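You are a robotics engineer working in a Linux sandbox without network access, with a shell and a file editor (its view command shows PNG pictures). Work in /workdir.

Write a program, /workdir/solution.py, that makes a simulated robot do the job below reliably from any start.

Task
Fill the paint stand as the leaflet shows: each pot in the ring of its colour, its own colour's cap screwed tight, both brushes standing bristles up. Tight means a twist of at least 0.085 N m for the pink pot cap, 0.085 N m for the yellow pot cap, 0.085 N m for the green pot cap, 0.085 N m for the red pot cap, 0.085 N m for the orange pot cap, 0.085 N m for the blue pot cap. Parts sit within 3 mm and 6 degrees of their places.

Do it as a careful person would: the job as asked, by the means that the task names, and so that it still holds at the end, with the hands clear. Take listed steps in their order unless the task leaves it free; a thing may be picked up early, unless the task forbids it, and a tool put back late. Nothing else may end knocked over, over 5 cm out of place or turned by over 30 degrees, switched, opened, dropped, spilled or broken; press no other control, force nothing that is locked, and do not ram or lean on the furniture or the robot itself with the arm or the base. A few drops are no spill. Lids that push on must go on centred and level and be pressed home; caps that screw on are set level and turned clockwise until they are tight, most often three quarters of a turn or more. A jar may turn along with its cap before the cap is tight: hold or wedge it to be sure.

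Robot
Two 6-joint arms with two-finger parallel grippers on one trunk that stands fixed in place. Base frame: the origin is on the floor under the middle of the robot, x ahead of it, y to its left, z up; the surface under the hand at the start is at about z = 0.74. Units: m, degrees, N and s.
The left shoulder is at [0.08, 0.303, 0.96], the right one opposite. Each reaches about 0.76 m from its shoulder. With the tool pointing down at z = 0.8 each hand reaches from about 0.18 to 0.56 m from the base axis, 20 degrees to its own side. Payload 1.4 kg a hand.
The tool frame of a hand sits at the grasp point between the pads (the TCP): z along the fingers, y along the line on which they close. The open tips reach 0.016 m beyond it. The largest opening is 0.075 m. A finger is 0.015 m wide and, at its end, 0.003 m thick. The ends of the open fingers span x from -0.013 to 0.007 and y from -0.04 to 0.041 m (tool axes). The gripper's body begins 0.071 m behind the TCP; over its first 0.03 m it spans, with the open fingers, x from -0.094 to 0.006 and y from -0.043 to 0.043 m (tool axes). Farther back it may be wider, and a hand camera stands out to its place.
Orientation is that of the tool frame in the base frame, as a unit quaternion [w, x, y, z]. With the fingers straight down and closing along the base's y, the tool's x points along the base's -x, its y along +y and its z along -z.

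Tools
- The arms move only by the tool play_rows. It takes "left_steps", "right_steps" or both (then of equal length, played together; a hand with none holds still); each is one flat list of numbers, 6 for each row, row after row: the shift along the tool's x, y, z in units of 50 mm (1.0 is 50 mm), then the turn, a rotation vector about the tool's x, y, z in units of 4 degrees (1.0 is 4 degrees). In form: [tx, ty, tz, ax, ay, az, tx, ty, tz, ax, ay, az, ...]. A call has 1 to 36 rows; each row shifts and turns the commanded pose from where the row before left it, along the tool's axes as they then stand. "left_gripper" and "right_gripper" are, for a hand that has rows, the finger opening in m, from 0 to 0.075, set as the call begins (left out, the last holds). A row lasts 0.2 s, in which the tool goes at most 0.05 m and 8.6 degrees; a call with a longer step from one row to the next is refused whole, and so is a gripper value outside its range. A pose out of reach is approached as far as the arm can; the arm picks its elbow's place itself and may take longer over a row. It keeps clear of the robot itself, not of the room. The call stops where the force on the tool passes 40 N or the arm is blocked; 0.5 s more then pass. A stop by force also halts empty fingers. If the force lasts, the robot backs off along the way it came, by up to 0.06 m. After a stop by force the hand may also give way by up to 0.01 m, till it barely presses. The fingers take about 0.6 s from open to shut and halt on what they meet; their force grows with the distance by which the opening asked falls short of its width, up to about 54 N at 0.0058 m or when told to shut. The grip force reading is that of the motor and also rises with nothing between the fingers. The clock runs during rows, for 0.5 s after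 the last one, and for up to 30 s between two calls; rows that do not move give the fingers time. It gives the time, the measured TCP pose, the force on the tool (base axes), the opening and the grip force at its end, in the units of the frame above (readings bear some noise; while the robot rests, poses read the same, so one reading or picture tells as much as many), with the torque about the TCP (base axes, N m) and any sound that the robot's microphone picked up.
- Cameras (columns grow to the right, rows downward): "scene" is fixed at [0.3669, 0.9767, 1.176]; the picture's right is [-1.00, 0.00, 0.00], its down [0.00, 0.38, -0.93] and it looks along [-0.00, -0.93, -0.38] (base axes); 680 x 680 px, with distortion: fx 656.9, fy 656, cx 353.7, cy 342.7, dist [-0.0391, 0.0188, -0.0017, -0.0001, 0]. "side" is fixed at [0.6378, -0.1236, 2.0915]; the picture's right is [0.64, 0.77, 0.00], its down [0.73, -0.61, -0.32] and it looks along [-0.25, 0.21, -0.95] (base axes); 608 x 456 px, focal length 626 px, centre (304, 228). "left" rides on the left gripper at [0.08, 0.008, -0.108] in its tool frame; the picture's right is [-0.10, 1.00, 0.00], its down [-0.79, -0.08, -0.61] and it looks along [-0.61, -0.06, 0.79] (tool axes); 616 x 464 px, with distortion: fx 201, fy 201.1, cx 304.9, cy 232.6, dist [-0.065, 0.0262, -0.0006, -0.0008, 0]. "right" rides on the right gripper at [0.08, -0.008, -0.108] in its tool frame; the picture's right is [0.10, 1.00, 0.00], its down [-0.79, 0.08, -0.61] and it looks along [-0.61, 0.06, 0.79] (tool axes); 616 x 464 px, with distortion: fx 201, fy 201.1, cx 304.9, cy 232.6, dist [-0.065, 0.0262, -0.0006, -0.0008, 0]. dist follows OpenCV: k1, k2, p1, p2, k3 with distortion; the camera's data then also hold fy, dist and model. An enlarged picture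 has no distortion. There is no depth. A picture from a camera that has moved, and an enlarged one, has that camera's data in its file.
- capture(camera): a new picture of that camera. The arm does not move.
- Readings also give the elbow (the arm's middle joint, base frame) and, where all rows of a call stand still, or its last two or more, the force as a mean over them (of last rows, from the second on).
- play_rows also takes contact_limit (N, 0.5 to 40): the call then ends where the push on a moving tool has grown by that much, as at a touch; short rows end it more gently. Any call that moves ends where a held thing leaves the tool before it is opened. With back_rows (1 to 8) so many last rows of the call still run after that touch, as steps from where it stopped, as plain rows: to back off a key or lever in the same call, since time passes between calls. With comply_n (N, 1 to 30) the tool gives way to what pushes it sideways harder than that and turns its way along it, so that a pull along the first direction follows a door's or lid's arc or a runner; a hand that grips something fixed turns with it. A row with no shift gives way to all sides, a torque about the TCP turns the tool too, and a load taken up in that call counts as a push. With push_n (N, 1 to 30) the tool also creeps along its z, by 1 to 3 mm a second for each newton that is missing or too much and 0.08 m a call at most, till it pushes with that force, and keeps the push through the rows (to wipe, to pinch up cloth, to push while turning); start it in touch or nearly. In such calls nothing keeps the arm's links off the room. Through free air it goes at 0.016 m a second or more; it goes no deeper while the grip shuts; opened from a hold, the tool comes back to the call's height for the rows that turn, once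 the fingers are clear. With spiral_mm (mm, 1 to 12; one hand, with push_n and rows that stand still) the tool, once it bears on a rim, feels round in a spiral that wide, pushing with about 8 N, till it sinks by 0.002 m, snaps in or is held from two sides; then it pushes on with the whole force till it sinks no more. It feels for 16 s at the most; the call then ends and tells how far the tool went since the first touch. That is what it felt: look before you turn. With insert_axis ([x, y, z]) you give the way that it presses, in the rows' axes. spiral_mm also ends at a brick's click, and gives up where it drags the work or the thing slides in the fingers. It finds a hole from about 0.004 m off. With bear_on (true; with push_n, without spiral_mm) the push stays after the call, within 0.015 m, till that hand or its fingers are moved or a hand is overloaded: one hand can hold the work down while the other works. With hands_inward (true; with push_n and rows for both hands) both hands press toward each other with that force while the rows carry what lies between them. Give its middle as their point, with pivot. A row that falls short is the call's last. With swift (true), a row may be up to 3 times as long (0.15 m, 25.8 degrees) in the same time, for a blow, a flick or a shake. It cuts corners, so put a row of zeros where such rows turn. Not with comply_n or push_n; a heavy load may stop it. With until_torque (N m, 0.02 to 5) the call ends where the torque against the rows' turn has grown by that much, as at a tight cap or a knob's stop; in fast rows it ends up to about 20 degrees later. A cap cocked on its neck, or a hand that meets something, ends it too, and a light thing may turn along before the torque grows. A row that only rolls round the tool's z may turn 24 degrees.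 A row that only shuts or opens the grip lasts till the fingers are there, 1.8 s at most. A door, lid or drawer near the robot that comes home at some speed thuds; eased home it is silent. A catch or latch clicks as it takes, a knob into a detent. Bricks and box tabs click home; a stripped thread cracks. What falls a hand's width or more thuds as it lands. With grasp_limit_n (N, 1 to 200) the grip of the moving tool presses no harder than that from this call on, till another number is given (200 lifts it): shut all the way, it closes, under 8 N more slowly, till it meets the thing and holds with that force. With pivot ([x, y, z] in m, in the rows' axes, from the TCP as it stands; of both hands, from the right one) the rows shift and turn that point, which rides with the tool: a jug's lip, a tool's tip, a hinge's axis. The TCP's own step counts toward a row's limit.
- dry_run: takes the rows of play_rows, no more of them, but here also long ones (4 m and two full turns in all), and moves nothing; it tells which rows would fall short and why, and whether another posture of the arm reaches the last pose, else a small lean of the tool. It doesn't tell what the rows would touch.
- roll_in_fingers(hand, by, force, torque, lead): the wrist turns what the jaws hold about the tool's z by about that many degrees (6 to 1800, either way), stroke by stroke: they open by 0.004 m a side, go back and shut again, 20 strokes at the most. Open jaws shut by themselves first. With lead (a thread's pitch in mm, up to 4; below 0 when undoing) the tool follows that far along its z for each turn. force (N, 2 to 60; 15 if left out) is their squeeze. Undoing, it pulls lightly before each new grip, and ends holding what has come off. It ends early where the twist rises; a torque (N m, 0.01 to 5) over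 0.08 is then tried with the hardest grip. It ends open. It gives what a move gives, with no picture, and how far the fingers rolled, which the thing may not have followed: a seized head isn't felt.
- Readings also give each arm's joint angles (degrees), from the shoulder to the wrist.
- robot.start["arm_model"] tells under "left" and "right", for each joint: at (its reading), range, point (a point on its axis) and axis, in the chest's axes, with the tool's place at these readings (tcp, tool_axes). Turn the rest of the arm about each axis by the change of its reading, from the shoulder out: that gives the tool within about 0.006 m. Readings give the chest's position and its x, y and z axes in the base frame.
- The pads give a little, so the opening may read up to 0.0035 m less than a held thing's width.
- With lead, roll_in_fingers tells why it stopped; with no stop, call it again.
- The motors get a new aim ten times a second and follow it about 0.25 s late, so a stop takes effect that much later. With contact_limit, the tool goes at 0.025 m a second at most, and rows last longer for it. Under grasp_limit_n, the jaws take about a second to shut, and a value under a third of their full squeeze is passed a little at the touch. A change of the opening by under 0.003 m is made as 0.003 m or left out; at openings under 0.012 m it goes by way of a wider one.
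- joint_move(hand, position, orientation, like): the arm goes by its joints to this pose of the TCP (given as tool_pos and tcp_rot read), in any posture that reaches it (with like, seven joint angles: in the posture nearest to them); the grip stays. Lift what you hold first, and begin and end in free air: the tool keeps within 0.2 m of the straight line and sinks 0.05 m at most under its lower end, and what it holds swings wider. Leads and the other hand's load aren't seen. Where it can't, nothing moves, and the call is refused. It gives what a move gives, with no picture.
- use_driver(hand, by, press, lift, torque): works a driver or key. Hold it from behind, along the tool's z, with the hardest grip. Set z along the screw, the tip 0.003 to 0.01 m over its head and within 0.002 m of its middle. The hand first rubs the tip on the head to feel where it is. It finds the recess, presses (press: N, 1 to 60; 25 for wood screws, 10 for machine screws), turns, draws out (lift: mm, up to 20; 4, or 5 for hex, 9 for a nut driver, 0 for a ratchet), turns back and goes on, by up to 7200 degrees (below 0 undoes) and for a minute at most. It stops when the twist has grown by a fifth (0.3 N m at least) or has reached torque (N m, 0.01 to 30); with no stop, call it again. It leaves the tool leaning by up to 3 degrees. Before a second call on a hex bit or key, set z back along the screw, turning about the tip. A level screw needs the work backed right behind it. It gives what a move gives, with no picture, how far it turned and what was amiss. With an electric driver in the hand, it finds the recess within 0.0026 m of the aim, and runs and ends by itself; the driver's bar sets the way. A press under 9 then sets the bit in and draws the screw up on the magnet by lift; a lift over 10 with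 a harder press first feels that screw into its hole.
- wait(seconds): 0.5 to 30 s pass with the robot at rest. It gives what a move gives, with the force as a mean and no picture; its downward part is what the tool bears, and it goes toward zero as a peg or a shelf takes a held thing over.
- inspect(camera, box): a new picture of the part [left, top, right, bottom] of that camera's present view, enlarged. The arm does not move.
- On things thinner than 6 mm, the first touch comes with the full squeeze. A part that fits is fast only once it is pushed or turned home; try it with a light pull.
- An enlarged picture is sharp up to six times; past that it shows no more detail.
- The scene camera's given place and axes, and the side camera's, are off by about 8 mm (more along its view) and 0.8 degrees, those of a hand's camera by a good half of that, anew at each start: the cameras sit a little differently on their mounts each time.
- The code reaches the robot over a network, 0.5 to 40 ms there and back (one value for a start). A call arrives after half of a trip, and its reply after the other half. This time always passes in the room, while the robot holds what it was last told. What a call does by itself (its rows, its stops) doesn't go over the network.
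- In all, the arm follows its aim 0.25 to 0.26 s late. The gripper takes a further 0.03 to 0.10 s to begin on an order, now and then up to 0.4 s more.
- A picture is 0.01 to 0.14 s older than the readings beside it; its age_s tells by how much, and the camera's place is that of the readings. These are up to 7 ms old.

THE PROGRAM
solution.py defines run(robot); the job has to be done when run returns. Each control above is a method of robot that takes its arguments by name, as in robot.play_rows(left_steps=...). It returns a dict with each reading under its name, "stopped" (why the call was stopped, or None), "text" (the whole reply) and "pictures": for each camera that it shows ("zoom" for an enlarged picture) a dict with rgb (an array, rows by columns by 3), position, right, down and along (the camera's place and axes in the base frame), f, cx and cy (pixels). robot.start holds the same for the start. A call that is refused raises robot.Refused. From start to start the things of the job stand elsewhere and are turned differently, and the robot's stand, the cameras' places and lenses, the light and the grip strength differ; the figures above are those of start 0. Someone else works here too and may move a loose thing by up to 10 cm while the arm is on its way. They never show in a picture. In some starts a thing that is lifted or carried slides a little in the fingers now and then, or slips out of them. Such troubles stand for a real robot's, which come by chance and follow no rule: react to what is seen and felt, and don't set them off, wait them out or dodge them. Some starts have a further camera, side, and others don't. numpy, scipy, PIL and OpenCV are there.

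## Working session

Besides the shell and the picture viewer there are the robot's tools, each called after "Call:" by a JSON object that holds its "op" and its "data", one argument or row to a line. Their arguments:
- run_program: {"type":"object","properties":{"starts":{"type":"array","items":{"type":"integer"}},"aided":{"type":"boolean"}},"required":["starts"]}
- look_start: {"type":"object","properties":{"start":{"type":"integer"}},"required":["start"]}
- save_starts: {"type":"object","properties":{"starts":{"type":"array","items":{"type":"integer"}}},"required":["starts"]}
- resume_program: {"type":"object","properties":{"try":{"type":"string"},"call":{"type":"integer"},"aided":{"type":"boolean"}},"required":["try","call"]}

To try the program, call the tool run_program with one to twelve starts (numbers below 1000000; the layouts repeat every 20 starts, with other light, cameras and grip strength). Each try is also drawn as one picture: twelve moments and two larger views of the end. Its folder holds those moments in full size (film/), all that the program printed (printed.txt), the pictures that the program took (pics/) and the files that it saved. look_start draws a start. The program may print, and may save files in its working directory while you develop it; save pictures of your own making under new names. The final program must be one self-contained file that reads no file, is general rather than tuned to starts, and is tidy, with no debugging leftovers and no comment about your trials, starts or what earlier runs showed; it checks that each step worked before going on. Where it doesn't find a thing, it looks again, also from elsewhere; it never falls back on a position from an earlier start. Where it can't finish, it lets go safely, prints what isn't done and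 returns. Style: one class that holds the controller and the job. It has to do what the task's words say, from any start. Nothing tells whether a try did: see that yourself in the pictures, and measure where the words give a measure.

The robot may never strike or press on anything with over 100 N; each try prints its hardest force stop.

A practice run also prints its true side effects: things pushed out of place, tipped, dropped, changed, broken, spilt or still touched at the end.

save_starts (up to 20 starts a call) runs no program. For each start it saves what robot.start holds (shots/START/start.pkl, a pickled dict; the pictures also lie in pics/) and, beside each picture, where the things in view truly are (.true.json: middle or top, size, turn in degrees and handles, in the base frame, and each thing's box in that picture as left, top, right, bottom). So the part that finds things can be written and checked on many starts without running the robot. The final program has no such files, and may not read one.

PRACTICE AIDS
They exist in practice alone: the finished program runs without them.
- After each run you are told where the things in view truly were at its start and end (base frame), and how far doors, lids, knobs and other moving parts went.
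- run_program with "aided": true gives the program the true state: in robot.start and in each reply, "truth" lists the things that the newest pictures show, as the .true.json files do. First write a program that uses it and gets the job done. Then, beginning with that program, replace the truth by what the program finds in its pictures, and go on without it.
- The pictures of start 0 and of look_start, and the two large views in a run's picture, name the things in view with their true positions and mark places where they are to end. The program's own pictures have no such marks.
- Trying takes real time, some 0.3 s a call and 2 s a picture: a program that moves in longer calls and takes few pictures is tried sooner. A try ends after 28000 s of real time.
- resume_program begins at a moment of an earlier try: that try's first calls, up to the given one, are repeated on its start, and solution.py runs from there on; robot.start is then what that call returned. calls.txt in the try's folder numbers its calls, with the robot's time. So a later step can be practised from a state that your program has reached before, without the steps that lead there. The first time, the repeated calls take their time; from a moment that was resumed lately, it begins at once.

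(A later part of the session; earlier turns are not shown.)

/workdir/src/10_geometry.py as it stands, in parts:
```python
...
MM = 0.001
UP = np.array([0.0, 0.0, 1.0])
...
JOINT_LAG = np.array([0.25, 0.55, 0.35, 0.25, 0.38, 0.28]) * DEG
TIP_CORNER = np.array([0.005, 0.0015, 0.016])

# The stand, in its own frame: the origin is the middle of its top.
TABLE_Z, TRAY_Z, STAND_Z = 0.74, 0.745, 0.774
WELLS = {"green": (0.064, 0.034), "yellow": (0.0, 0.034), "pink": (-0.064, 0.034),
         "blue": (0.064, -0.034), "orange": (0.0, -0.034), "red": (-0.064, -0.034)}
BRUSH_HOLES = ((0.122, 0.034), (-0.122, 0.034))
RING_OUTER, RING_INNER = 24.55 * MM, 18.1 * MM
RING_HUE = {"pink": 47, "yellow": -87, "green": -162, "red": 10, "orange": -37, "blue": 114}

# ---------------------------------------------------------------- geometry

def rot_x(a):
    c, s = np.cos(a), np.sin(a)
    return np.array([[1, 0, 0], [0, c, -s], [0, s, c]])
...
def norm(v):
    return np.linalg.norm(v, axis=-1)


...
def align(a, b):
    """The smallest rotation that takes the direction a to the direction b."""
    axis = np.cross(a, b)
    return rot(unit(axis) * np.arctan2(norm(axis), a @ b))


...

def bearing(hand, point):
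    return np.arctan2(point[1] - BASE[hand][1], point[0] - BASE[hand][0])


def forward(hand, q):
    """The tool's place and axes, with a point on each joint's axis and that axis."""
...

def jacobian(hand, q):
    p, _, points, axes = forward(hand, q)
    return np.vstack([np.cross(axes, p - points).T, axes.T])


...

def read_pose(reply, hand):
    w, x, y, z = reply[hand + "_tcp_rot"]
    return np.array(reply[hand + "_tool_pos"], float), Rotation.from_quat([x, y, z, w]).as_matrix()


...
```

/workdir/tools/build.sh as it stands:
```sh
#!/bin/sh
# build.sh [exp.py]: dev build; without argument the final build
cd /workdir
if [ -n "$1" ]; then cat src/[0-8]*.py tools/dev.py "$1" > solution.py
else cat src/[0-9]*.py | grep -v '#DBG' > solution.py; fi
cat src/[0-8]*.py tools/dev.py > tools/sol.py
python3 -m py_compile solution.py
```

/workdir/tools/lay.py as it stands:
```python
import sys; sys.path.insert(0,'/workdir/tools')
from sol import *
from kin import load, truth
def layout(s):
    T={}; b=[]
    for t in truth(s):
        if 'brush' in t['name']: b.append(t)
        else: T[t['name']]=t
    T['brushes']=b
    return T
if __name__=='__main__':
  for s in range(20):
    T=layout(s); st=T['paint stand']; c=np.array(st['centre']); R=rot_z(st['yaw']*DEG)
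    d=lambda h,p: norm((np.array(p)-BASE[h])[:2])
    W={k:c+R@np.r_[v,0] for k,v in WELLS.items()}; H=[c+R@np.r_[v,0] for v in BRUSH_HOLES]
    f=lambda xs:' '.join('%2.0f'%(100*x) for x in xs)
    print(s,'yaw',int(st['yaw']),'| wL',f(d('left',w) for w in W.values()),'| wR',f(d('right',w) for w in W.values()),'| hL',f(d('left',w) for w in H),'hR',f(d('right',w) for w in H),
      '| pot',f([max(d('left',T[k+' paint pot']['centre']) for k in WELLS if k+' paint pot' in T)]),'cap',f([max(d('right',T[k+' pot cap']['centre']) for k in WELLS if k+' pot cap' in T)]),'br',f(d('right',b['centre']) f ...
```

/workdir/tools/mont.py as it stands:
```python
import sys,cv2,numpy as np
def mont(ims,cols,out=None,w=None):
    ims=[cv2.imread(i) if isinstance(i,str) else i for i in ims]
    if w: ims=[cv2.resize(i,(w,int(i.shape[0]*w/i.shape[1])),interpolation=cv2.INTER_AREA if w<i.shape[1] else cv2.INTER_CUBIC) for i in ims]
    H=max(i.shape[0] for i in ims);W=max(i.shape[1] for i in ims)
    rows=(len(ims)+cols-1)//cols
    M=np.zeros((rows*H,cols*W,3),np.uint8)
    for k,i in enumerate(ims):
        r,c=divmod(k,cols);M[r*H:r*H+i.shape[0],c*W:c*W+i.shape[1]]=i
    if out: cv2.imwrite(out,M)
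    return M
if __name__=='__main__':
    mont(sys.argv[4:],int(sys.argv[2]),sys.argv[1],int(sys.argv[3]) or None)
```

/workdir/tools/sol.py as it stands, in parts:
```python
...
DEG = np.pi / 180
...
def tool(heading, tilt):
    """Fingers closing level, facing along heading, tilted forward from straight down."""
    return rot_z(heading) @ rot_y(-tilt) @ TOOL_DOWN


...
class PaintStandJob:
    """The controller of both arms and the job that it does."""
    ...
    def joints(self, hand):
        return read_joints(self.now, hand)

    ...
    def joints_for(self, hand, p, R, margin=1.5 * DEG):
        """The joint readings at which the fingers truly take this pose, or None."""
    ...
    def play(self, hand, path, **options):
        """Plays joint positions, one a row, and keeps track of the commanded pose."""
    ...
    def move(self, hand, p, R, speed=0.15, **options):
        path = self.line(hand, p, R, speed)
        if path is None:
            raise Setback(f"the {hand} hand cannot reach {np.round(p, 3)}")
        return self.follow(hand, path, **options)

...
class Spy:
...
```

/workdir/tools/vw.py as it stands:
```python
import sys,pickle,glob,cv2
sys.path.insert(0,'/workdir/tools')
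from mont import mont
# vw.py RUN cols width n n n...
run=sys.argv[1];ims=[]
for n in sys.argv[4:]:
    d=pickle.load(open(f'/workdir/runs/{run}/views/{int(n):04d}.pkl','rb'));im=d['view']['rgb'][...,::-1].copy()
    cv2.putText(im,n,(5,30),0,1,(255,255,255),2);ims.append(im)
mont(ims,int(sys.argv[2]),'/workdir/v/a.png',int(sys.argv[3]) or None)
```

View /workdir/v/a.png

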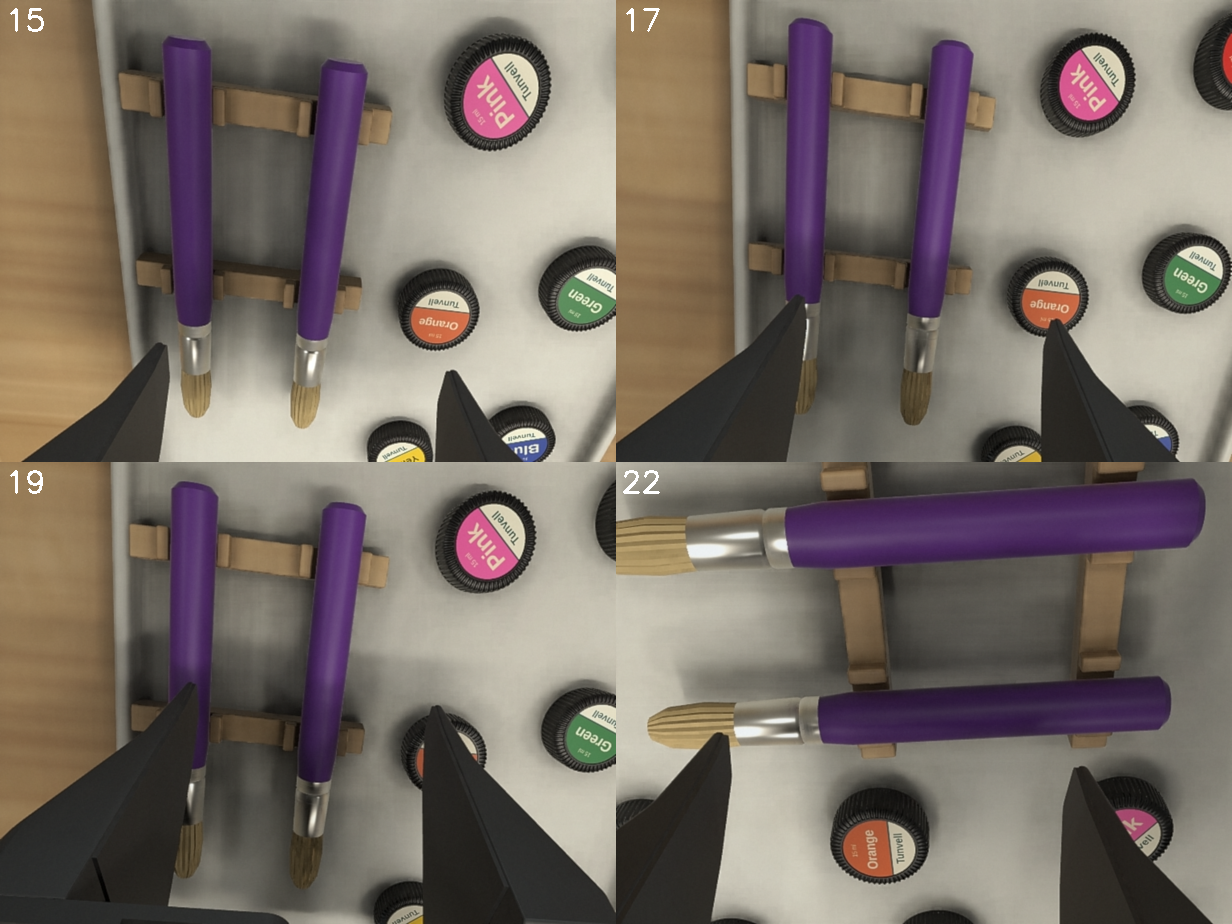

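```bash
cd /workdir && python3 tools/vw.py 005_start0 3 440 45 49 52 60 86 93 118 120 127 && cp v/a.png v/b.png && python3 tools/vw.py 006_start0 3 440 153 157 160 162 168 183
```

```text
(no output)
```

View /workdir/v/b.png

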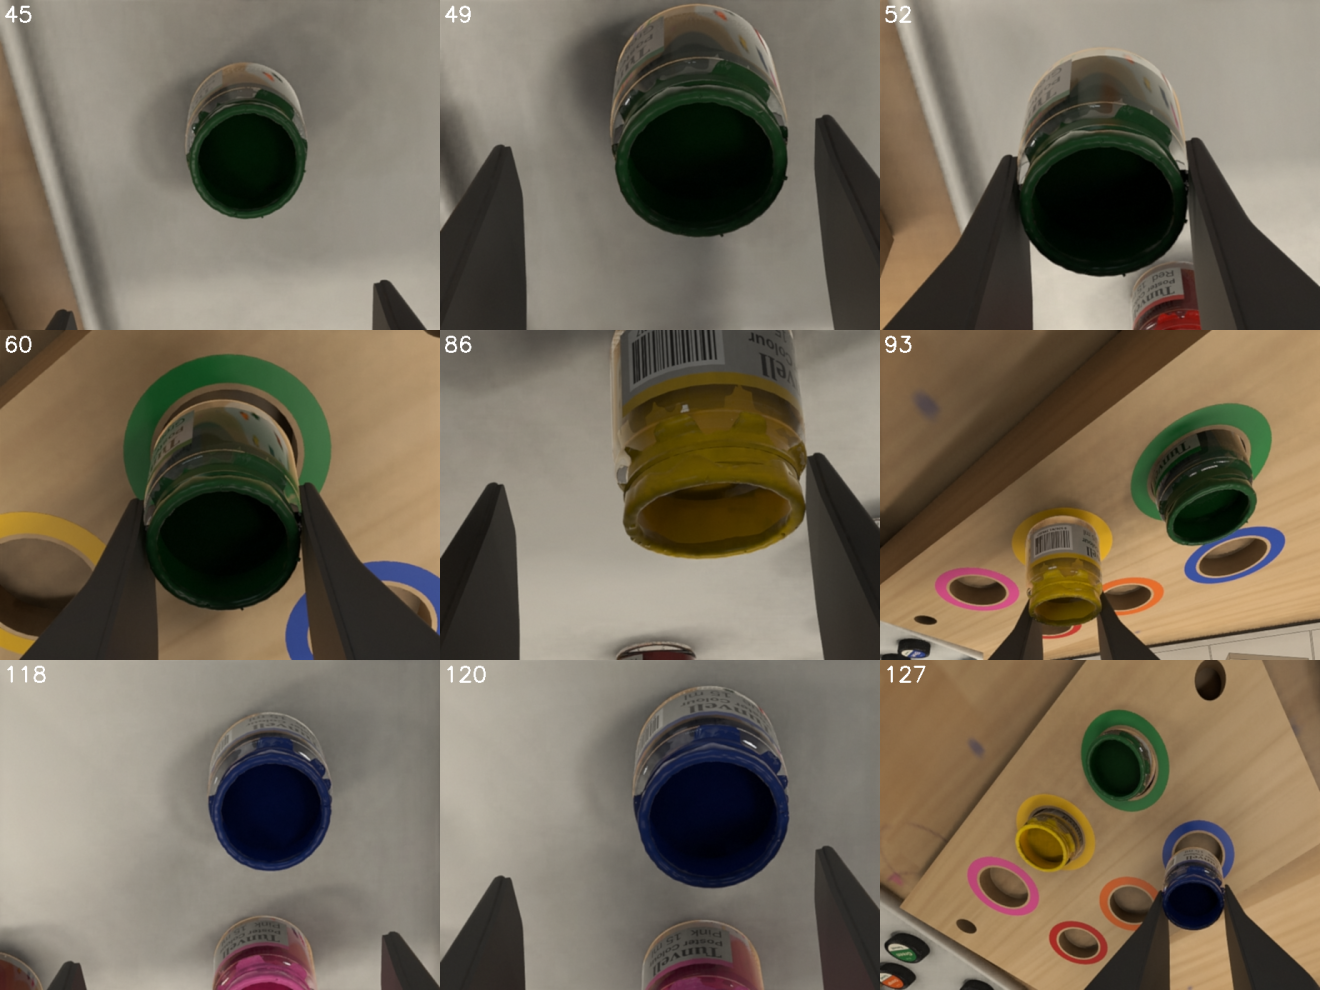

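View /workdir/v/a.png

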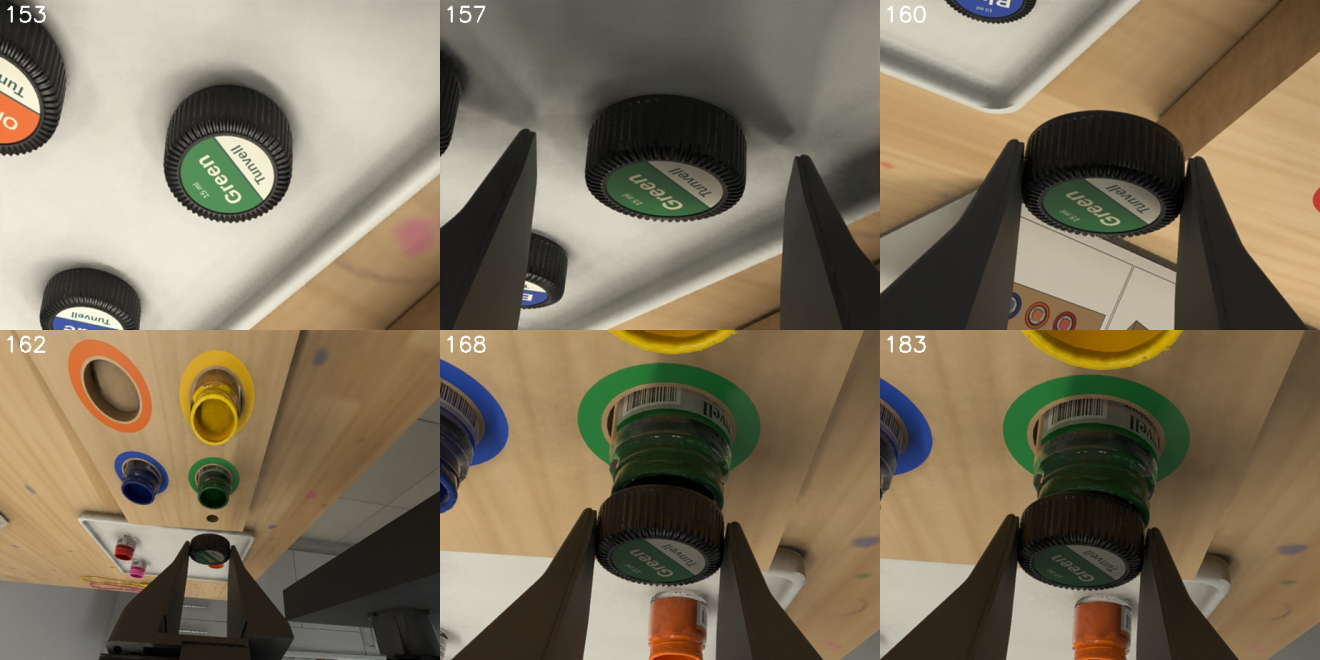

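```bash
cd /workdir
cat > exp/e6.py <<'E'
def run(robot):
    j = PaintStandJob(Spy(robot)); h = 'right'
    p0, R0 = np.array([.50, -.04, .86]), tool(30 * DEG, 25 * DEG)
    j.move(h, p0, R0); q0 = j.joints_for(h, p0, R0)
    j.play(h, [q0 - 1.5 * DEG] * 2 + [q0 - 1 * DEG, q0 - .5 * DEG, q0, q0])
    a = 0
    for d in [.06] * 14 + [-.15] * 14:
        a += d; j.play(h, [q0 + a * DEG]); print(round(a, 2), np.round((j.joints(h) - q0) / DEG, 2))
E
tools/build.sh exp/e6.py
```

```text
(no output)
```

Call:
{"op": "run_program", "data": {
  "starts": [0],
  "aided": true
}}

```text
start 0: the program ran to its end; ended at 25 s after 30 calls; force stops 0; side effects: none; picture: runs/027_start0/film.png
truly, at the start (base frame, m): paint stand middle [0.387, 0.136, 0.757], turned 97.0 degrees; pink paint pot middle [0.472, 0.471, 0.763], turned -38.0 degrees; yellow paint pot middle [0.312, 0.465, 0.763], turned -138.0 degrees; green paint pot middle [0.373, 0.372, 0.763], turned 10.0 degrees; red paint pot middle [0.476, 0.381, 0.763], turned -13.0 degrees; orange paint pot middle [0.316, 0.375, 0.763], turned -113.0 degrees; blue paint pot middle [0.413, 0.476, 0.763], turned -74.0 degrees; chubby brush middle [0.356, -0.199, 0.762], turned -92.0 degrees; chubby brush middle [0.355, -0.245, 0.762], turned -92.0 degrees; pink pot cap middle [0.294, -0.148, 0.751], turned -132.0 degrees; yellow pot cap middle [0.446, -0.153, 0.751], turned -52.0 degrees; green pot cap middle [0.356, -0.096, 0.751], turned -112.0 degrees; red pot cap middle [0.28, -0.094, 0.751], turned -152.0 degrees; orange pot cap middle [0.37, -0.15, 0.751], turned -92.0 degrees; blue pot cap middle [0.432, -0.098, 0.751], turned -72.0 degrees; cap tray middle [0.361, -0.164, 0.75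], turned -92.0 degrees
truly, at the end (base frame, m): paint stand middle [0.387, 0.136, 0.757], turned 97.0 degrees; pink paint pot middle [0.472, 0.471, 0.763], turned -38.0 degrees; yellow paint pot middle [0.312, 0.465, 0.763], turned -138.0 degrees; green paint pot middle [0.373, 0.372, 0.763], turned 10.0 degrees; red paint pot middle [0.476, 0.381, 0.763], turned -13.0 degrees; orange paint pot middle [0.316, 0.375, 0.763], turned -113.0 degrees; blue paint pot middle [0.413, 0.476, 0.763], turned -74.0 degrees; chubby brush middle [0.356, -0.199, 0.762], turned -92.0 degrees; chubby brush middle [0.355, -0.245, 0.762], turned -92.0 degrees; pink pot cap middle [0.294, -0.148, 0.751], turned -132.0 degrees; yellow pot cap middle [0.446, -0.153, 0.751], turned -52.0 degrees; green pot cap middle [0.356, -0.096, 0.751], turned -112.0 degrees; red pot cap middle [0.28, -0.094, 0.751], turned -152.0 degrees; orange pot cap middle [0.37, -0.15, 0.751], turned -92.0 degrees; blue pot cap middle [0.432, -0.098, 0.751], turned -72.0 degrees; cap tray middle [0.361, -0.164, 0.75], turned -92.0 degrees
0.06 [-0.12 -0.75 -0.1  -0.4  -0.33 -0.44]
0.12 [-0.13 -0.7   0.   -0.27  0.07 -0.04]
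0.18 [ 0.01 -0.67  0.19 -0.28  0.06 -0.05]
0.24 [ 0.03 -0.66  0.67 -0.33  0.06 -0.03]
0.3 [ 0.01 -0.37  0.55  0.18  0.05 -0.03]
0.36 [ 0.05 -0.38  0.56  0.18  0.03 -0.04]
0.42 [ 0.07 -0.    0.29  0.72  0.14  0.29]
0.48 [0.24 0.01 0.29 0.7  0.14 0.28]
0.54 [0.3  0.02 0.3  0.71 0.16 0.26]
0.6 [0.46 0.22 0.25 0.88 0.35 0.34]
0.66 [0.46 0.22 0.3  0.82 0.45 0.26]
0.72 [0.5  0.22 0.36 0.8  0.47 0.24]
0.78 [0.6  0.4  0.37 1.01 0.46 0.35]
0.84 [0.62 0.36 0.39 0.99 0.46 0.34]
0.69 [0.52 0.4  0.37 1.   0.76 0.49]
0.54 [0.39 0.39 0.39 0.83 0.75 0.46]
0.39 [0.36 0.37 0.35 0.59 0.65 0.46]
0.24 [0.3  0.32 0.31 0.54 0.47 0.37]
0.09 [0.27 0.31 0.28 0.31 0.15 0.27]
-0.06 [0.22 0.33 0.28 0.2  0.08 0.25]
-0.21 [ 0.03  0.31 -0.33  0.19 -0.04  0.05]
-0.36 [-0.1   0.27 -0.32  0.04 -0.14 -0.23]
-0.51 [-0.14  0.29 -0.5  -0.26 -0.56 -0.53]
-0.66 [-0.28  0.25 -0.83 -0.23 -0.63 -0.45]
-0.81 [-0.49  0.2  -0.88 -0.26 -0.93 -0.67]
-0.96 [-0.86  0.04 -1.   -0.49 -0.83 -0.75]
-1.11 [-1.09 -0.01 -1.01 -0.57 -0.76 -0.74]
-1.26 [-1.12 -0.26 -1.16 -0.84 -1.06 -1.13]
```

```bash
cd /workdir && for r in 015 016 017 018 019 020 021 022; do echo "== $r"; head -c 1500 runs/${r}_start0/printed.txt | cut -c1-170; done
```

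```text
== 015
[-0.0467  0.2142 -0.3083 -0.076  -0.0712  0.0105]
156 p [ 0.3509 -0.0999  0.7636] F [-0.5, 0.4, 1.6] T [-0.04, 0.02, -0.03] w 0.05 0.0 ([0.356, -0.096, 0.751], -112.0, 0)
157 p [ 0.3504 -0.1005  0.763 ] F [-0.14, 0.17, 1.72] T [-0.05, 0.08, -0.02] w 0.0315 26.7 ([0.357, -0.098, 0.751], -112.0, 0)
159 p [ 0.3517 -0.0995  0.8642] F [3.5, 2.5, -1.5] T [0.05, -0.05, -0.04] w 0.0315 26.9 ([0.359, -0.096, 0.854], -112.0, 1)
LEARN right [ 0.11 -0.22  0.04] [-0.  -1.6 -1.8] 6.2 [ 0.3857  0.1365 97.251 ]
held [ 0.0011 -0.0012  0.0145] [0.0011 0.001  0.0003]
[0.345 0.195 0.797] [0.3438 0.1957 0.774 ]
CHECKPOINT near 167
171 hover(0, 0) 3 [0.1 0.1 6. ] F [-4.6 -5.1 -1.5] T [ 1.511 -1.05  -0.444] Tread -0.01 w 0.0315 ([1, -1, 6], -47.0, 0) ([0, 0, -18], -16.0, 0)
172    press3 [-0.2 -1.   4.9] F [ 2.   3.7 -3.4] T [-0.828  0.471  0.163] Tread -0.01 w 0.0315 ([1, -1, 6], -47.0, 0) ([0, 0, -18], -16.0, 0)
173    press6 [ 0.6 -1.9  4.3] F [ 1.3  3.2 -6.4] T [-0.703  0.31   0.104] Tread -0.02 w 0.0315 ([1, -1, 6], -47.0, 0) ([0, 1, -18], -16.0, 0)
179 hover(0, 0) 4 [-0.  -0.7  5.8] F [-12.8 -16.3  -3.7] T [ 4.646 -3.007 -1.204] Tread 0.04 w 0.0315 ([1, -1, 6], -47.0, 0) ([0, 1, -18], -16.0, 0)
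180    press3 [-0.3 -0.8  4.3] F [-3.4 -4.1 -4.7] T [ 1.309 -0.811 -0.342] Tread 0.05 w 0.0315 ([1, -1, 6], -47.0, 0) ([0, 1, -18], -17.0, 0)
181    press6 [-0.3 -1.2  3.7] F [-7.5 -9.7 -8.5] T [ 2.829 -1.792 -0.714] Tread 0.04 w 0.0315 ([1, -1, 6], -47.0, 0) ([0, 1, -18], -17.0, 0)
187 hover(1, 0) 4 [
== 016
172 hover(0.3, 1) 4 [0.6 2.2 8.6] F [ 0.   1.  -1.9] T -0.085 Tread 0.04 w 0.0315 ([2, 1, 9], -47.0, 1) ([0, 0, -18], -16.0, 0)
173 press [ 1.7 -1.3  4.5] F [ 0.1  1.  -6.3] T -0.039 Tread -0.02 w 0.0315 ([1, 0, 6], -47.0, 0) ([0, 1, -18], -16.0, 0)
175 turn 0 [ 0.1 -1.1  4.7] F [ 0.4  0.7 -6. ] T -0.11 Tread 0.07 w 0.0315 ([2, 0, 6], -81.0, 0) ([0, 1, -18], -20.0, 0)
176 turn 0 [-1.  -1.3 -0.7] F [-0.6 -0.9 -2.3] T -0.157 Tread 0.07 w 0.0315 ([1, -1, 0], -116.0, 0) ([1, 0, -18], -27.0, 0)
178    open [-0.1 -1.   0.3] F [-0.1 -0.2  0.9] T -0.071 Tread 0.03 w 0.0455 ([1, 0, 0], -116.0, 0) ([1, 0, -18], -28.0, 0)
181    shut [1.5 2.  4.2] F [-0.1  0.2 -0.6] T 0.019 Tread 0.0 w 0.0308 ([1, 0, 0], -116.0, 1) ([1, 0, -18], -27.0, 0)
183 turn 1 [1.3 1.5 2.8] F [ 0.4  0.7 -6.5] T -0.106 Tread 0.08 w 0.0308 ([1, 0, 0], -150.0, 0) ([1, 0, -18], -29.0, 0)
184 turn 1 [2.4 0.6 2.9] F [-0.1  0.1 -5.1] T -0.144 Tread 0.05 w 0.0308 ([2, 0, -1], 175.0, 0) ([2, 0, -18], -31.0, 0)
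186    open [3.1 0.7 4.7] F [-0.5 -0.4  0.7] T -0.077 Tread -0.01 w 0.0448 ([1, 0, -1], 174.0, 0) ([1, 0, -18], -31.0, 0)
189    shut [1.1 0.6 7.6] F [-0.1  0.2 -0.3] T -0.016 Tread -0.01 w 0.0297 ([0, 0, -1], 175.0, 0) ([0, 0, -18], -30.0, 0)
191 turn 2 [-2.4 -3.3  2.3] F [ 0.6  0.8 -5.7] T -0.114 Tread 0.11 w 0.0297 ([1, 1, -1], 143.0, 1) ([1, 1, -18], -30.0, 0)
192 turn 2 [-3.2 -2.   2.1] F [ 0.1 -0.3 -3.7] T -0.138 Tread 0.06 w 0.0297 ([1, 1, -1], 108.0, 0) ([1, 1, -18], -31.0, 0)
194    open [-2.6 -1.6  4. ] F [
== 017
172 press [ 1.3 -0.9  4.7] F [-0.   0.4 -5.3] T -0.019 Tread 0.0 w 0.0315 ([1, 0, 6], -47.0, 0) ([0, 0, -18], -16.0, 0)
174 turn 0 [-0.6 -0.3  4.5] F [ 0.6  1.4 -7.2] T -0.157 Tread 0.07 w 0.0315 ([1, 0, 6], -56.0, 1) ([0, 1, -18], -17.0, 0)
175 turn 0 [-0.6 -0.5  4.8] F [ 0.6  0.9 -6.4] T -0.12 Tread 0.06 w 0.0315 ([1, 0, 6], -66.0, 1) ([0, 1, -18], -18.0, 1)
176 turn 0 [-1.  -1.   4.4] F [ 0.4  0.3 -5.5] T -0.111 Tread 0.09 w 0.0315 ([1, 0, 6], -76.0, 1) ([0, 1, -18], -24.0, 0)
177 turn 0 [-1.3 -0.7  4.5] F [ 0.6  0.3 -5.4] T -0.112 Tread 0.1 w 0.0315 ([1, 0, 6], -86.0, 1) ([0, 1, -18], -26.0, 1)
178 turn 0 [-1.  -1.4  4.5] F [-0.2 -0.8 -3.4] T -0.098 Tread 0.1 w 0.0315 ([0, 0, 6], -96.0, 1) ([0, 0, -18], -28.0, 0)
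179 turn 0 [-1.5 -1.8 -0.6] F [-0.3 -0.6 -3.2] T -0.063 Tread 0.05 w 0.0315 ([1, -1, 0], -106.0, 0) ([1, -1, -18], -30.0, 0)
180 turn 0 [-1.1 -1.4 -0.7] F [-0.6 -0.9 -2.3] T -0.135 Tread 0.03 w 0.0315 ([1, -1, 0], -116.0, 0) ([1, -1, -18], -32.0, 0)
185    shut [2.1 2.  2.6] F [-0.5 -0.9  1.1] T 0.019 Tread -0.04 w 0.0311 ([1, 0, 0], -116.0, 0) ([1, 0, -18], -32.0, 0)
187 turn 1 [2.2 1.5 1.4] F [ 0.2  0.6 -6.3] T -0.12 Tread 0.07 w 0.0311 ([2, 0, 0], -151.0, 1) ([2, 0, -18], -35.0, 1)
188 turn 1 [2.1 0.8 1.5] F [-0.1  0.3 -5.4] T -0.115 Tread 0.09 w 0.0311 ([2, 0, -1], 174.0, 1) ([2, 0, -18], -36.0, 1)
193    shut [2.3 2.4 1.8] F [-0.5 -0.7  0.8] T 0.043 Tread -0.07 w 0.0308 ([1, 0, -1], 174.0, 0) ([1, 0, -18], -37.0, 0)
195 turn 2 [1.8 1.4 0.1] F [ 0.   0.3 -5.6
== 018
173 === (0, 0) 35 0 3 [1.9 0.8 5.3] F [-0.3 -0.2 -2.9] T -0.01 Tread -0.01 w 0.0315 ([2, 1, 6], -47.0, 1) ([0, 0, -18], -16.0, 0)
   [4. 0.] -40 -17   [ 5. -2.] -48 -18   [ 4. -3.] -58 -19   [ 4. -4.] -68 -19   [ 4. -5.] -77 -20   [ 3. -3.] -86 -20   [ 3. -2.] -97 -20   [ 2. -1.] -105 -21
181    end [-0.3 -0.2  5.5] F [-1.2 -1.2 -0. ] T -0.196 Tread 0.1 w 0.0315 ([2, 0, 6], -126.0, 0) ([0, 1, -18], -21.0, 0)
187 === (0, 0) 15 0 3 [ 1.3 -0.3  5.4] F [-0.2  0.3 -3.4] T -0.043 Tread 0.0 w 0.0315 ([2, 1, 6], -67.0, 1) ([0, 0, -18], -18.0, 1)
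   [4. 0.] -58 -18   [ 5. -2.] -68 -19   [ 4. -3.] -78 -19   [ 3. -2.] -86 -20   [ 3. -2.] -97 -20   [ 3. -2.] -105 -21
193    end [ 0.1 -1.4  5.9] F [-1.4 -1.3  0.4] T -0.15 Tread 0.09 w 0.0315 ([3, -2, 6], -126.0, 0) ([0, 0, -18], -21.0, 0)
Traceback (most recent call last):
  File "solution.py", line 629, in run
    j.play(h, [at([*off, z] + fix, a0) for z in (14, 24, 24, 16, 10, 6, 4, 4)]); p, Rn = j.pose(h); e = (p + Rn @ held - j.ref) / MM - [*off, 0]
    ~~~~~~^^^^^^^^^^^^^^^^^^^^^^^^^^^^^^^^^^^^^^^^^^^^^^^^^^^^^^^^^^^^^^^^^^^^^
  File "solution.py", line 434, in play
    self.now = self.robot.play_rows(**{hand + "_steps": rows}, **options)
               ~~~~~~~~~~~~~~~~~~~~^^^^^^^^^^^^^^^^^^^^^^^^^^^^^^^^^^^^^^
  File "s
== 019
173 === (0, 0) own [1.2 0.7 5.8] F [ 0.7  2.3 -4.2] T -0.037 Tread 0.01 w 0.0315 ([1, 2, 6], -72.0, 2) ([0, 0, -18], -17.0, 0)
3 [1, 2, 24]  3 [1, 1, 24]  5 [1, 1, 24]  5 [0, 0, 24]  7 [1, 1, 24]  7 [1, -1, 24]  9 [3, 2, 25]  9 [2, -1, 24]  11 [4, 3, 25]  11 [5, 0, 24]  
183    end [ 5.5 -1.6  5.1] F [ 0.3 -0.1 -1.5] T 0.019 Tread -0.01 w 0.0315 ([5, 0, 6], -71.0, 0) ([0, 0, -18], -18.0, 0)
184    up [ 2.9 -3.5 19.2] F [-0.5 -0.3  1.6] T -0.059 Tread 0.02 w 0.0315 ([4, -3, 18], -72.0, 1) ([0, 0, -18], -18.0, 0)
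189 === (2, 0) own [3.4 3.2 5.6] F [ 0.2  1.4 -3. ] T -0.08 Tread 0.02 w 0.0315 ([5, 3, 6], -72.0, 1) ([0, 0, -18], -18.0, 0)
3 [5, 3, 24]  3 [4, 1, 24]  5 [4, 1, 24]  5 [3, 1, 24]  7 [4, 3, 24]  7 [3, 0, 24]  9 [4, 3, 24]  9 [5, 1, 24]  11 [5, 3, 25]  11 [8, 0, 24]  
199    end [ 8.4 -0.7  5.2] F [-0.  -0.5 -1. ] T -0.005 Tread 0.0 w 0.0315 ([8, 1, 6], -71.0, 1) ([0, 1, -18], -18.0, 0)
200    up [ 4.3 -4.3 17. ] F [-0.8 -0.6  2.4] T -0.077 Tread 0.01 w 0.0315 ([6, -4, 16], -72.0, 2) ([0, 1, -18], -18.0, 0)
204 === (0, -2) own [ 0.7 -1.7  5.4] F [ 0.5  2.1 -3.7] T -0.113 Tread 0.04 w 0.0315 ([2, -2, 6], -72.0, 1) ([0, 0, -18], -19.0, 0)
3 [2, -2, 24]  3 [2, -3, 24]  5 [2, -2, 24]  5 [1, -3, 24]  7 [2, 1, 24]  7 [1, -2, 24]  9 [1, 1, 24]  9 [0, -1, 18]  
212    end [ 2.2 -4.9 -0.3] F [-0.4 -1.7  1.5] T 0.04 Tread -0.03 w 0.0311 ([1, -3, 1], -72.0, 3) ([1, -2, -17], -24.0, 3)
213    up [ 0.6 -5.3 18. ] F [-0.7 -1.   2.8] T -0.052 Tread 0.03 w 0.0311 ([1, -5, 17], -72.0, 
== 020
170 === (1, 0) robot [1.  0.1 6.3] F [-0.1  0.5 -0.7] T -0.067 Tread 0.02 w 0.0315 ([3, 0, 6], -82.0, 1) ([0, 0, -18], -16.0, 0)
18.400000000000006
lag [  0.3351  10.193  -28.6387  35.3271   0.5385   0.5872] [0.0, -0.3, 11.4]
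171    end [7.3 8.8 0.3] F [-0. -0.  0.] T -0.003 Tread -0.09 w 0.0311 ([9, 12, 5], -82.0, 5) ([1, 1, -18], -16.0, 1)
[-0.08, 0.58, 10.86]
172    wait [7.3 8.8 0.2] F [-0. -0.  0.] T -0.003 Tread -0.11 w 0.0311 ([9, 12, 5], -82.0, 5) ([1, 1, -18], -16.0, 1)
173    up [-1.9 -4.   3.7] F [0.1 0.4 1.7] T -0.166 Tread -0.02 w 0.0311 ([-1, 0, 7], -56.0, 30) ([-1, -4, -13], -13.0, 34)
== 021
[ 0.0005 -0.0021  0.0147] [0.0005 0.0009 0.0004]
=== 5 (0, 0) [-1, -2, 28] touch [-1, -2, 24] [-1, -2, 24] 0 [0, -1, 24] 1 [0, -1, 24] 2 [0, -1, 18] 1 [1, 0, 18] 2 
185    end [ 0.3 -0.3 -0. ] F [-0.9 -1.1 -0.5] T -0.088 Tread 0.05 w 0.0315 ([2, 0, 0], -97.0, 2) ([1, 0, -18], -24.0, 2)
undo [0, 0, 18] -69 0.779 undo [0, 0, 18] -69 0.779 undo [0, 0, 18] -69 0.782 undo [0, 1, 18] -69 0.784 undo [0, 0, 18] -69 0.784 undo [0, 0, 18] -69 0.784 
== 022
226 === press 8 [ 0.7 -0.4 -3.3] F [-0.1  0.2 -8.1] T -0.017 Tread -0.02 w 0.0311 ([0, 0, -3], -104.0, 1) ([1, 0, -18], -84.0, 1)
[-5.3, -8.6, 8.1]
30 rel -21.0 pot -88.0 0 tq [ 0.337  4.429  3.246  0.438 -0.304 -0.091] T -0.123 [-0.03, 0.08, 0.05] [3.31, 4.27, 9.41] [ 0.5  0.1 -3. ]
20 rel -23.0 pot -96.0 0 tq [ 0.427  4.441  3.273  0.507 -0.319 -0.135] T -0.178 [-0.08, 0.07, 0.11] [3.27, 4.65, 9.48] [ 0.3  0.7 -2.9]
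10 rel -24.0 pot -105.0 0 tq [ 0.334  4.663  2.911  0.591 -0.214 -0.119] T -0.147 [-0.04, 0.06, 0.11] [-0.06, -0.37, 8.32] [ 0.6  0.9 -2.7]
0 rel -24.0 pot -115.0 0 tq [ 0.264  4.474  3.262  0.558 -0.155 -0.087] T -0.115 [0.09, -0.03, 0.11] [-0.01, -0.26, 9.04] [-0.1  1.1 -3.1]
-10 rel -25.0 pot -124.0 0 tq [ 0.494  5.1    2.045  0.682 -0.148 -0.154] T -0.191 [0.07, 0.0, 0.09] [-1.2, -2.19, 8.48] [ 0.7  0.5 -2.8]
-20 rel -25.0 pot -134.0 0 tq [ 0.34   4.984  2.199  0.634 -0.059 -0.153] T -0.185 [0.1, -0.03, 0.08] [-3.46, -7.1, 8.13] [ 0.2  0.8 -3. ]
-30 rel -25.0 pot -144.0 0 tq [ 0.411  5.167  1.976  0.594 -0.023 -0.163] T -0.199 [0.07, -0.07, 0.05] [-3.36, -6.54, 8.09] [ 0.3  0.7 -2.5]
235   open [ 2.1  0.4 -0.1] F [-0.2 -0.1  0.2] T -0.094 Tread 0.03 w 0.0451 ([2, 0, -3], -174.0, 0) ([2, 0, -18], -150.0, 0) ([42, -59, -40], 97.0, 0)
238 === press 16 [-0.  -1.6 -5.4] F [ -0.1   0.3 -15.9] T 0.002 Tread -0.01 w 0.0311 ([1, 0, -3], -174.0, 0) ([1, 0, -18], -150.0, 0)
[-0.2, -0.4, 15.6]
30 rel -27.0 pot -151.0 0 tq [ 0.236  8.484  5.933  0.943 -0.475 -0.182] T -0
```

```bash
cd /workdir && python3 - <<'E'
s=open('src/10_geometry.py').read()
s=s.replace('''TIP_CORNER = np.array([0.005, 0.0015, 0.016])
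''','''STIFFNESS = np.array([80.0, 80.0, 80.0, 10.0, 10.0, 10.0])

# The hands, in the tool's frame. Balls (x, y, z, radius) cover them; a finger's y counts from its pad.
TIP_CORNER = np.array([5.0, 1.5, 16.0]) * MM
PAD = np.array([-1.0, 0.0, 11.0]) * MM
FINGER_BALLS = np.array([[2, 2, 13, 3], [-4, 2, 13, 3], [1, 3, 3, 5], [-9, 3, 2, 5], [0, 5, -10, 7],
                         [-15, 5, -10, 7], [-2, 7, -25, 9], [-28, 7, -25, 9], [-5, 12, -48, 14],
                         [-50, 9, -45, 13], [-90, 9, -50, 13]]) * MM
BODY_BALLS = np.array([[85, 0, -115, 19], [50, 0, -115, 12], [15, 0, -115, 12], [-15, 0, -85, 25],
                       [-80, 0, -85, 28], [-44, 0, -130, 35]]) * MM
''')
s=s.replace('''TABLE_Z, TRAY_Z, STAND_Z = 0.74, 0.745, 0.774
''','''TABLE_Z, TRAY_Z, TRAY_RIM_Z, STAND_Z = 0.74, 0.745, 0.76, 0.774
STAND_HALF = np.array([0.145, 0.075])
''')
s=s.replace('''RING_OUTER, RING_INNER''','''FREE_CORNERS = ((0.118, -0.042), (-0.118, -0.042))
RING_OUTER, RING_INNER''',1)
s=s.replace('''

# ---------------------------------------------------------------- geometry
''','''
# The parts are round. Heights on them count from the middle of their foot.
LENGTH = {"pot": 0.036, "cap": 0.012, "brush": 0.136}
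RADIUS = {"pot": 0.016, "cap": 0.016, "brush": 0.007}


# ---------------------------------------------------------------- geometry
''',1)
s=s.replace('''def bearing(hand, point):''','''def grasp_pose(foot, axis, height, tilt, heading):
    """The tool's pose with the pads at this height on a part, tilted from the part's axis."""
    R = align(UP, axis) @ tool(heading, tilt)
    return foot + height * axis - R @ PAD, R


def level(direction):
    return np.array([np.cos(direction), np.sin(direction), 0.0])


def bearing(hand, point):''')
s=s.replace('''def jacobian(hand, q):
    p, _, points, axes = forward(hand, q)
    return np.vstack([np.cross(axes, p - points).T, axes.T])''','''def jacobian(hand, q, offset=np.zeros(3)):
    """How the joints move and turn a point that rides with the tool."""
    p, R, points, axes = forward(hand, q)
    return np.vstack([np.cross(axes, p + R @ offset - points).T, axes.T])''')
s=s.replace('''def read_pose(reply, hand):''','''def hand_balls(p, R, opening):
    """Balls that cover both fingers and then the rest of the hand."""
    finger = FINGER_BALLS + [0, opening / 2, 0, 0]
    balls = np.vstack([finger, finger * [1, -1, 1, 1], BODY_BALLS])
    return np.c_[p + balls[:, :3] @ R.T, balls[:, 3]]


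def distance_to_part(points, kind, foot, axis):
    along = (points - foot) @ axis
    beside = norm(points - foot - along[:, None] * axis) - RADIUS[kind]
    beyond = np.abs(along - LENGTH[kind] / 2) - LENGTH[kind] / 2
    return np.hypot(np.maximum(beside, 0), np.maximum(beyond, 0))


def read_pose(reply, hand):''')
open('src/10_geometry.py','w').write(s)
E
grep -n "level" src/20_vision.py
```

```text
35:    level = np.log(rgb + 8.0)
36:    return np.stack([level[..., 0] - level[..., 1], level[..., 2] - level[..., 1]], -1)
197:    level = rgb.max(-1)
198:    dark = np.percentile(level[-size // 3:], 10)
199:    light = np.percentile(level[:size], 70)
200:    mask = cv2.morphologyEx((level < dark + 0.4 * (light - dark)).astype(np.uint8), cv2.MORPH_OPEN, np.ones((5, 5)))
```

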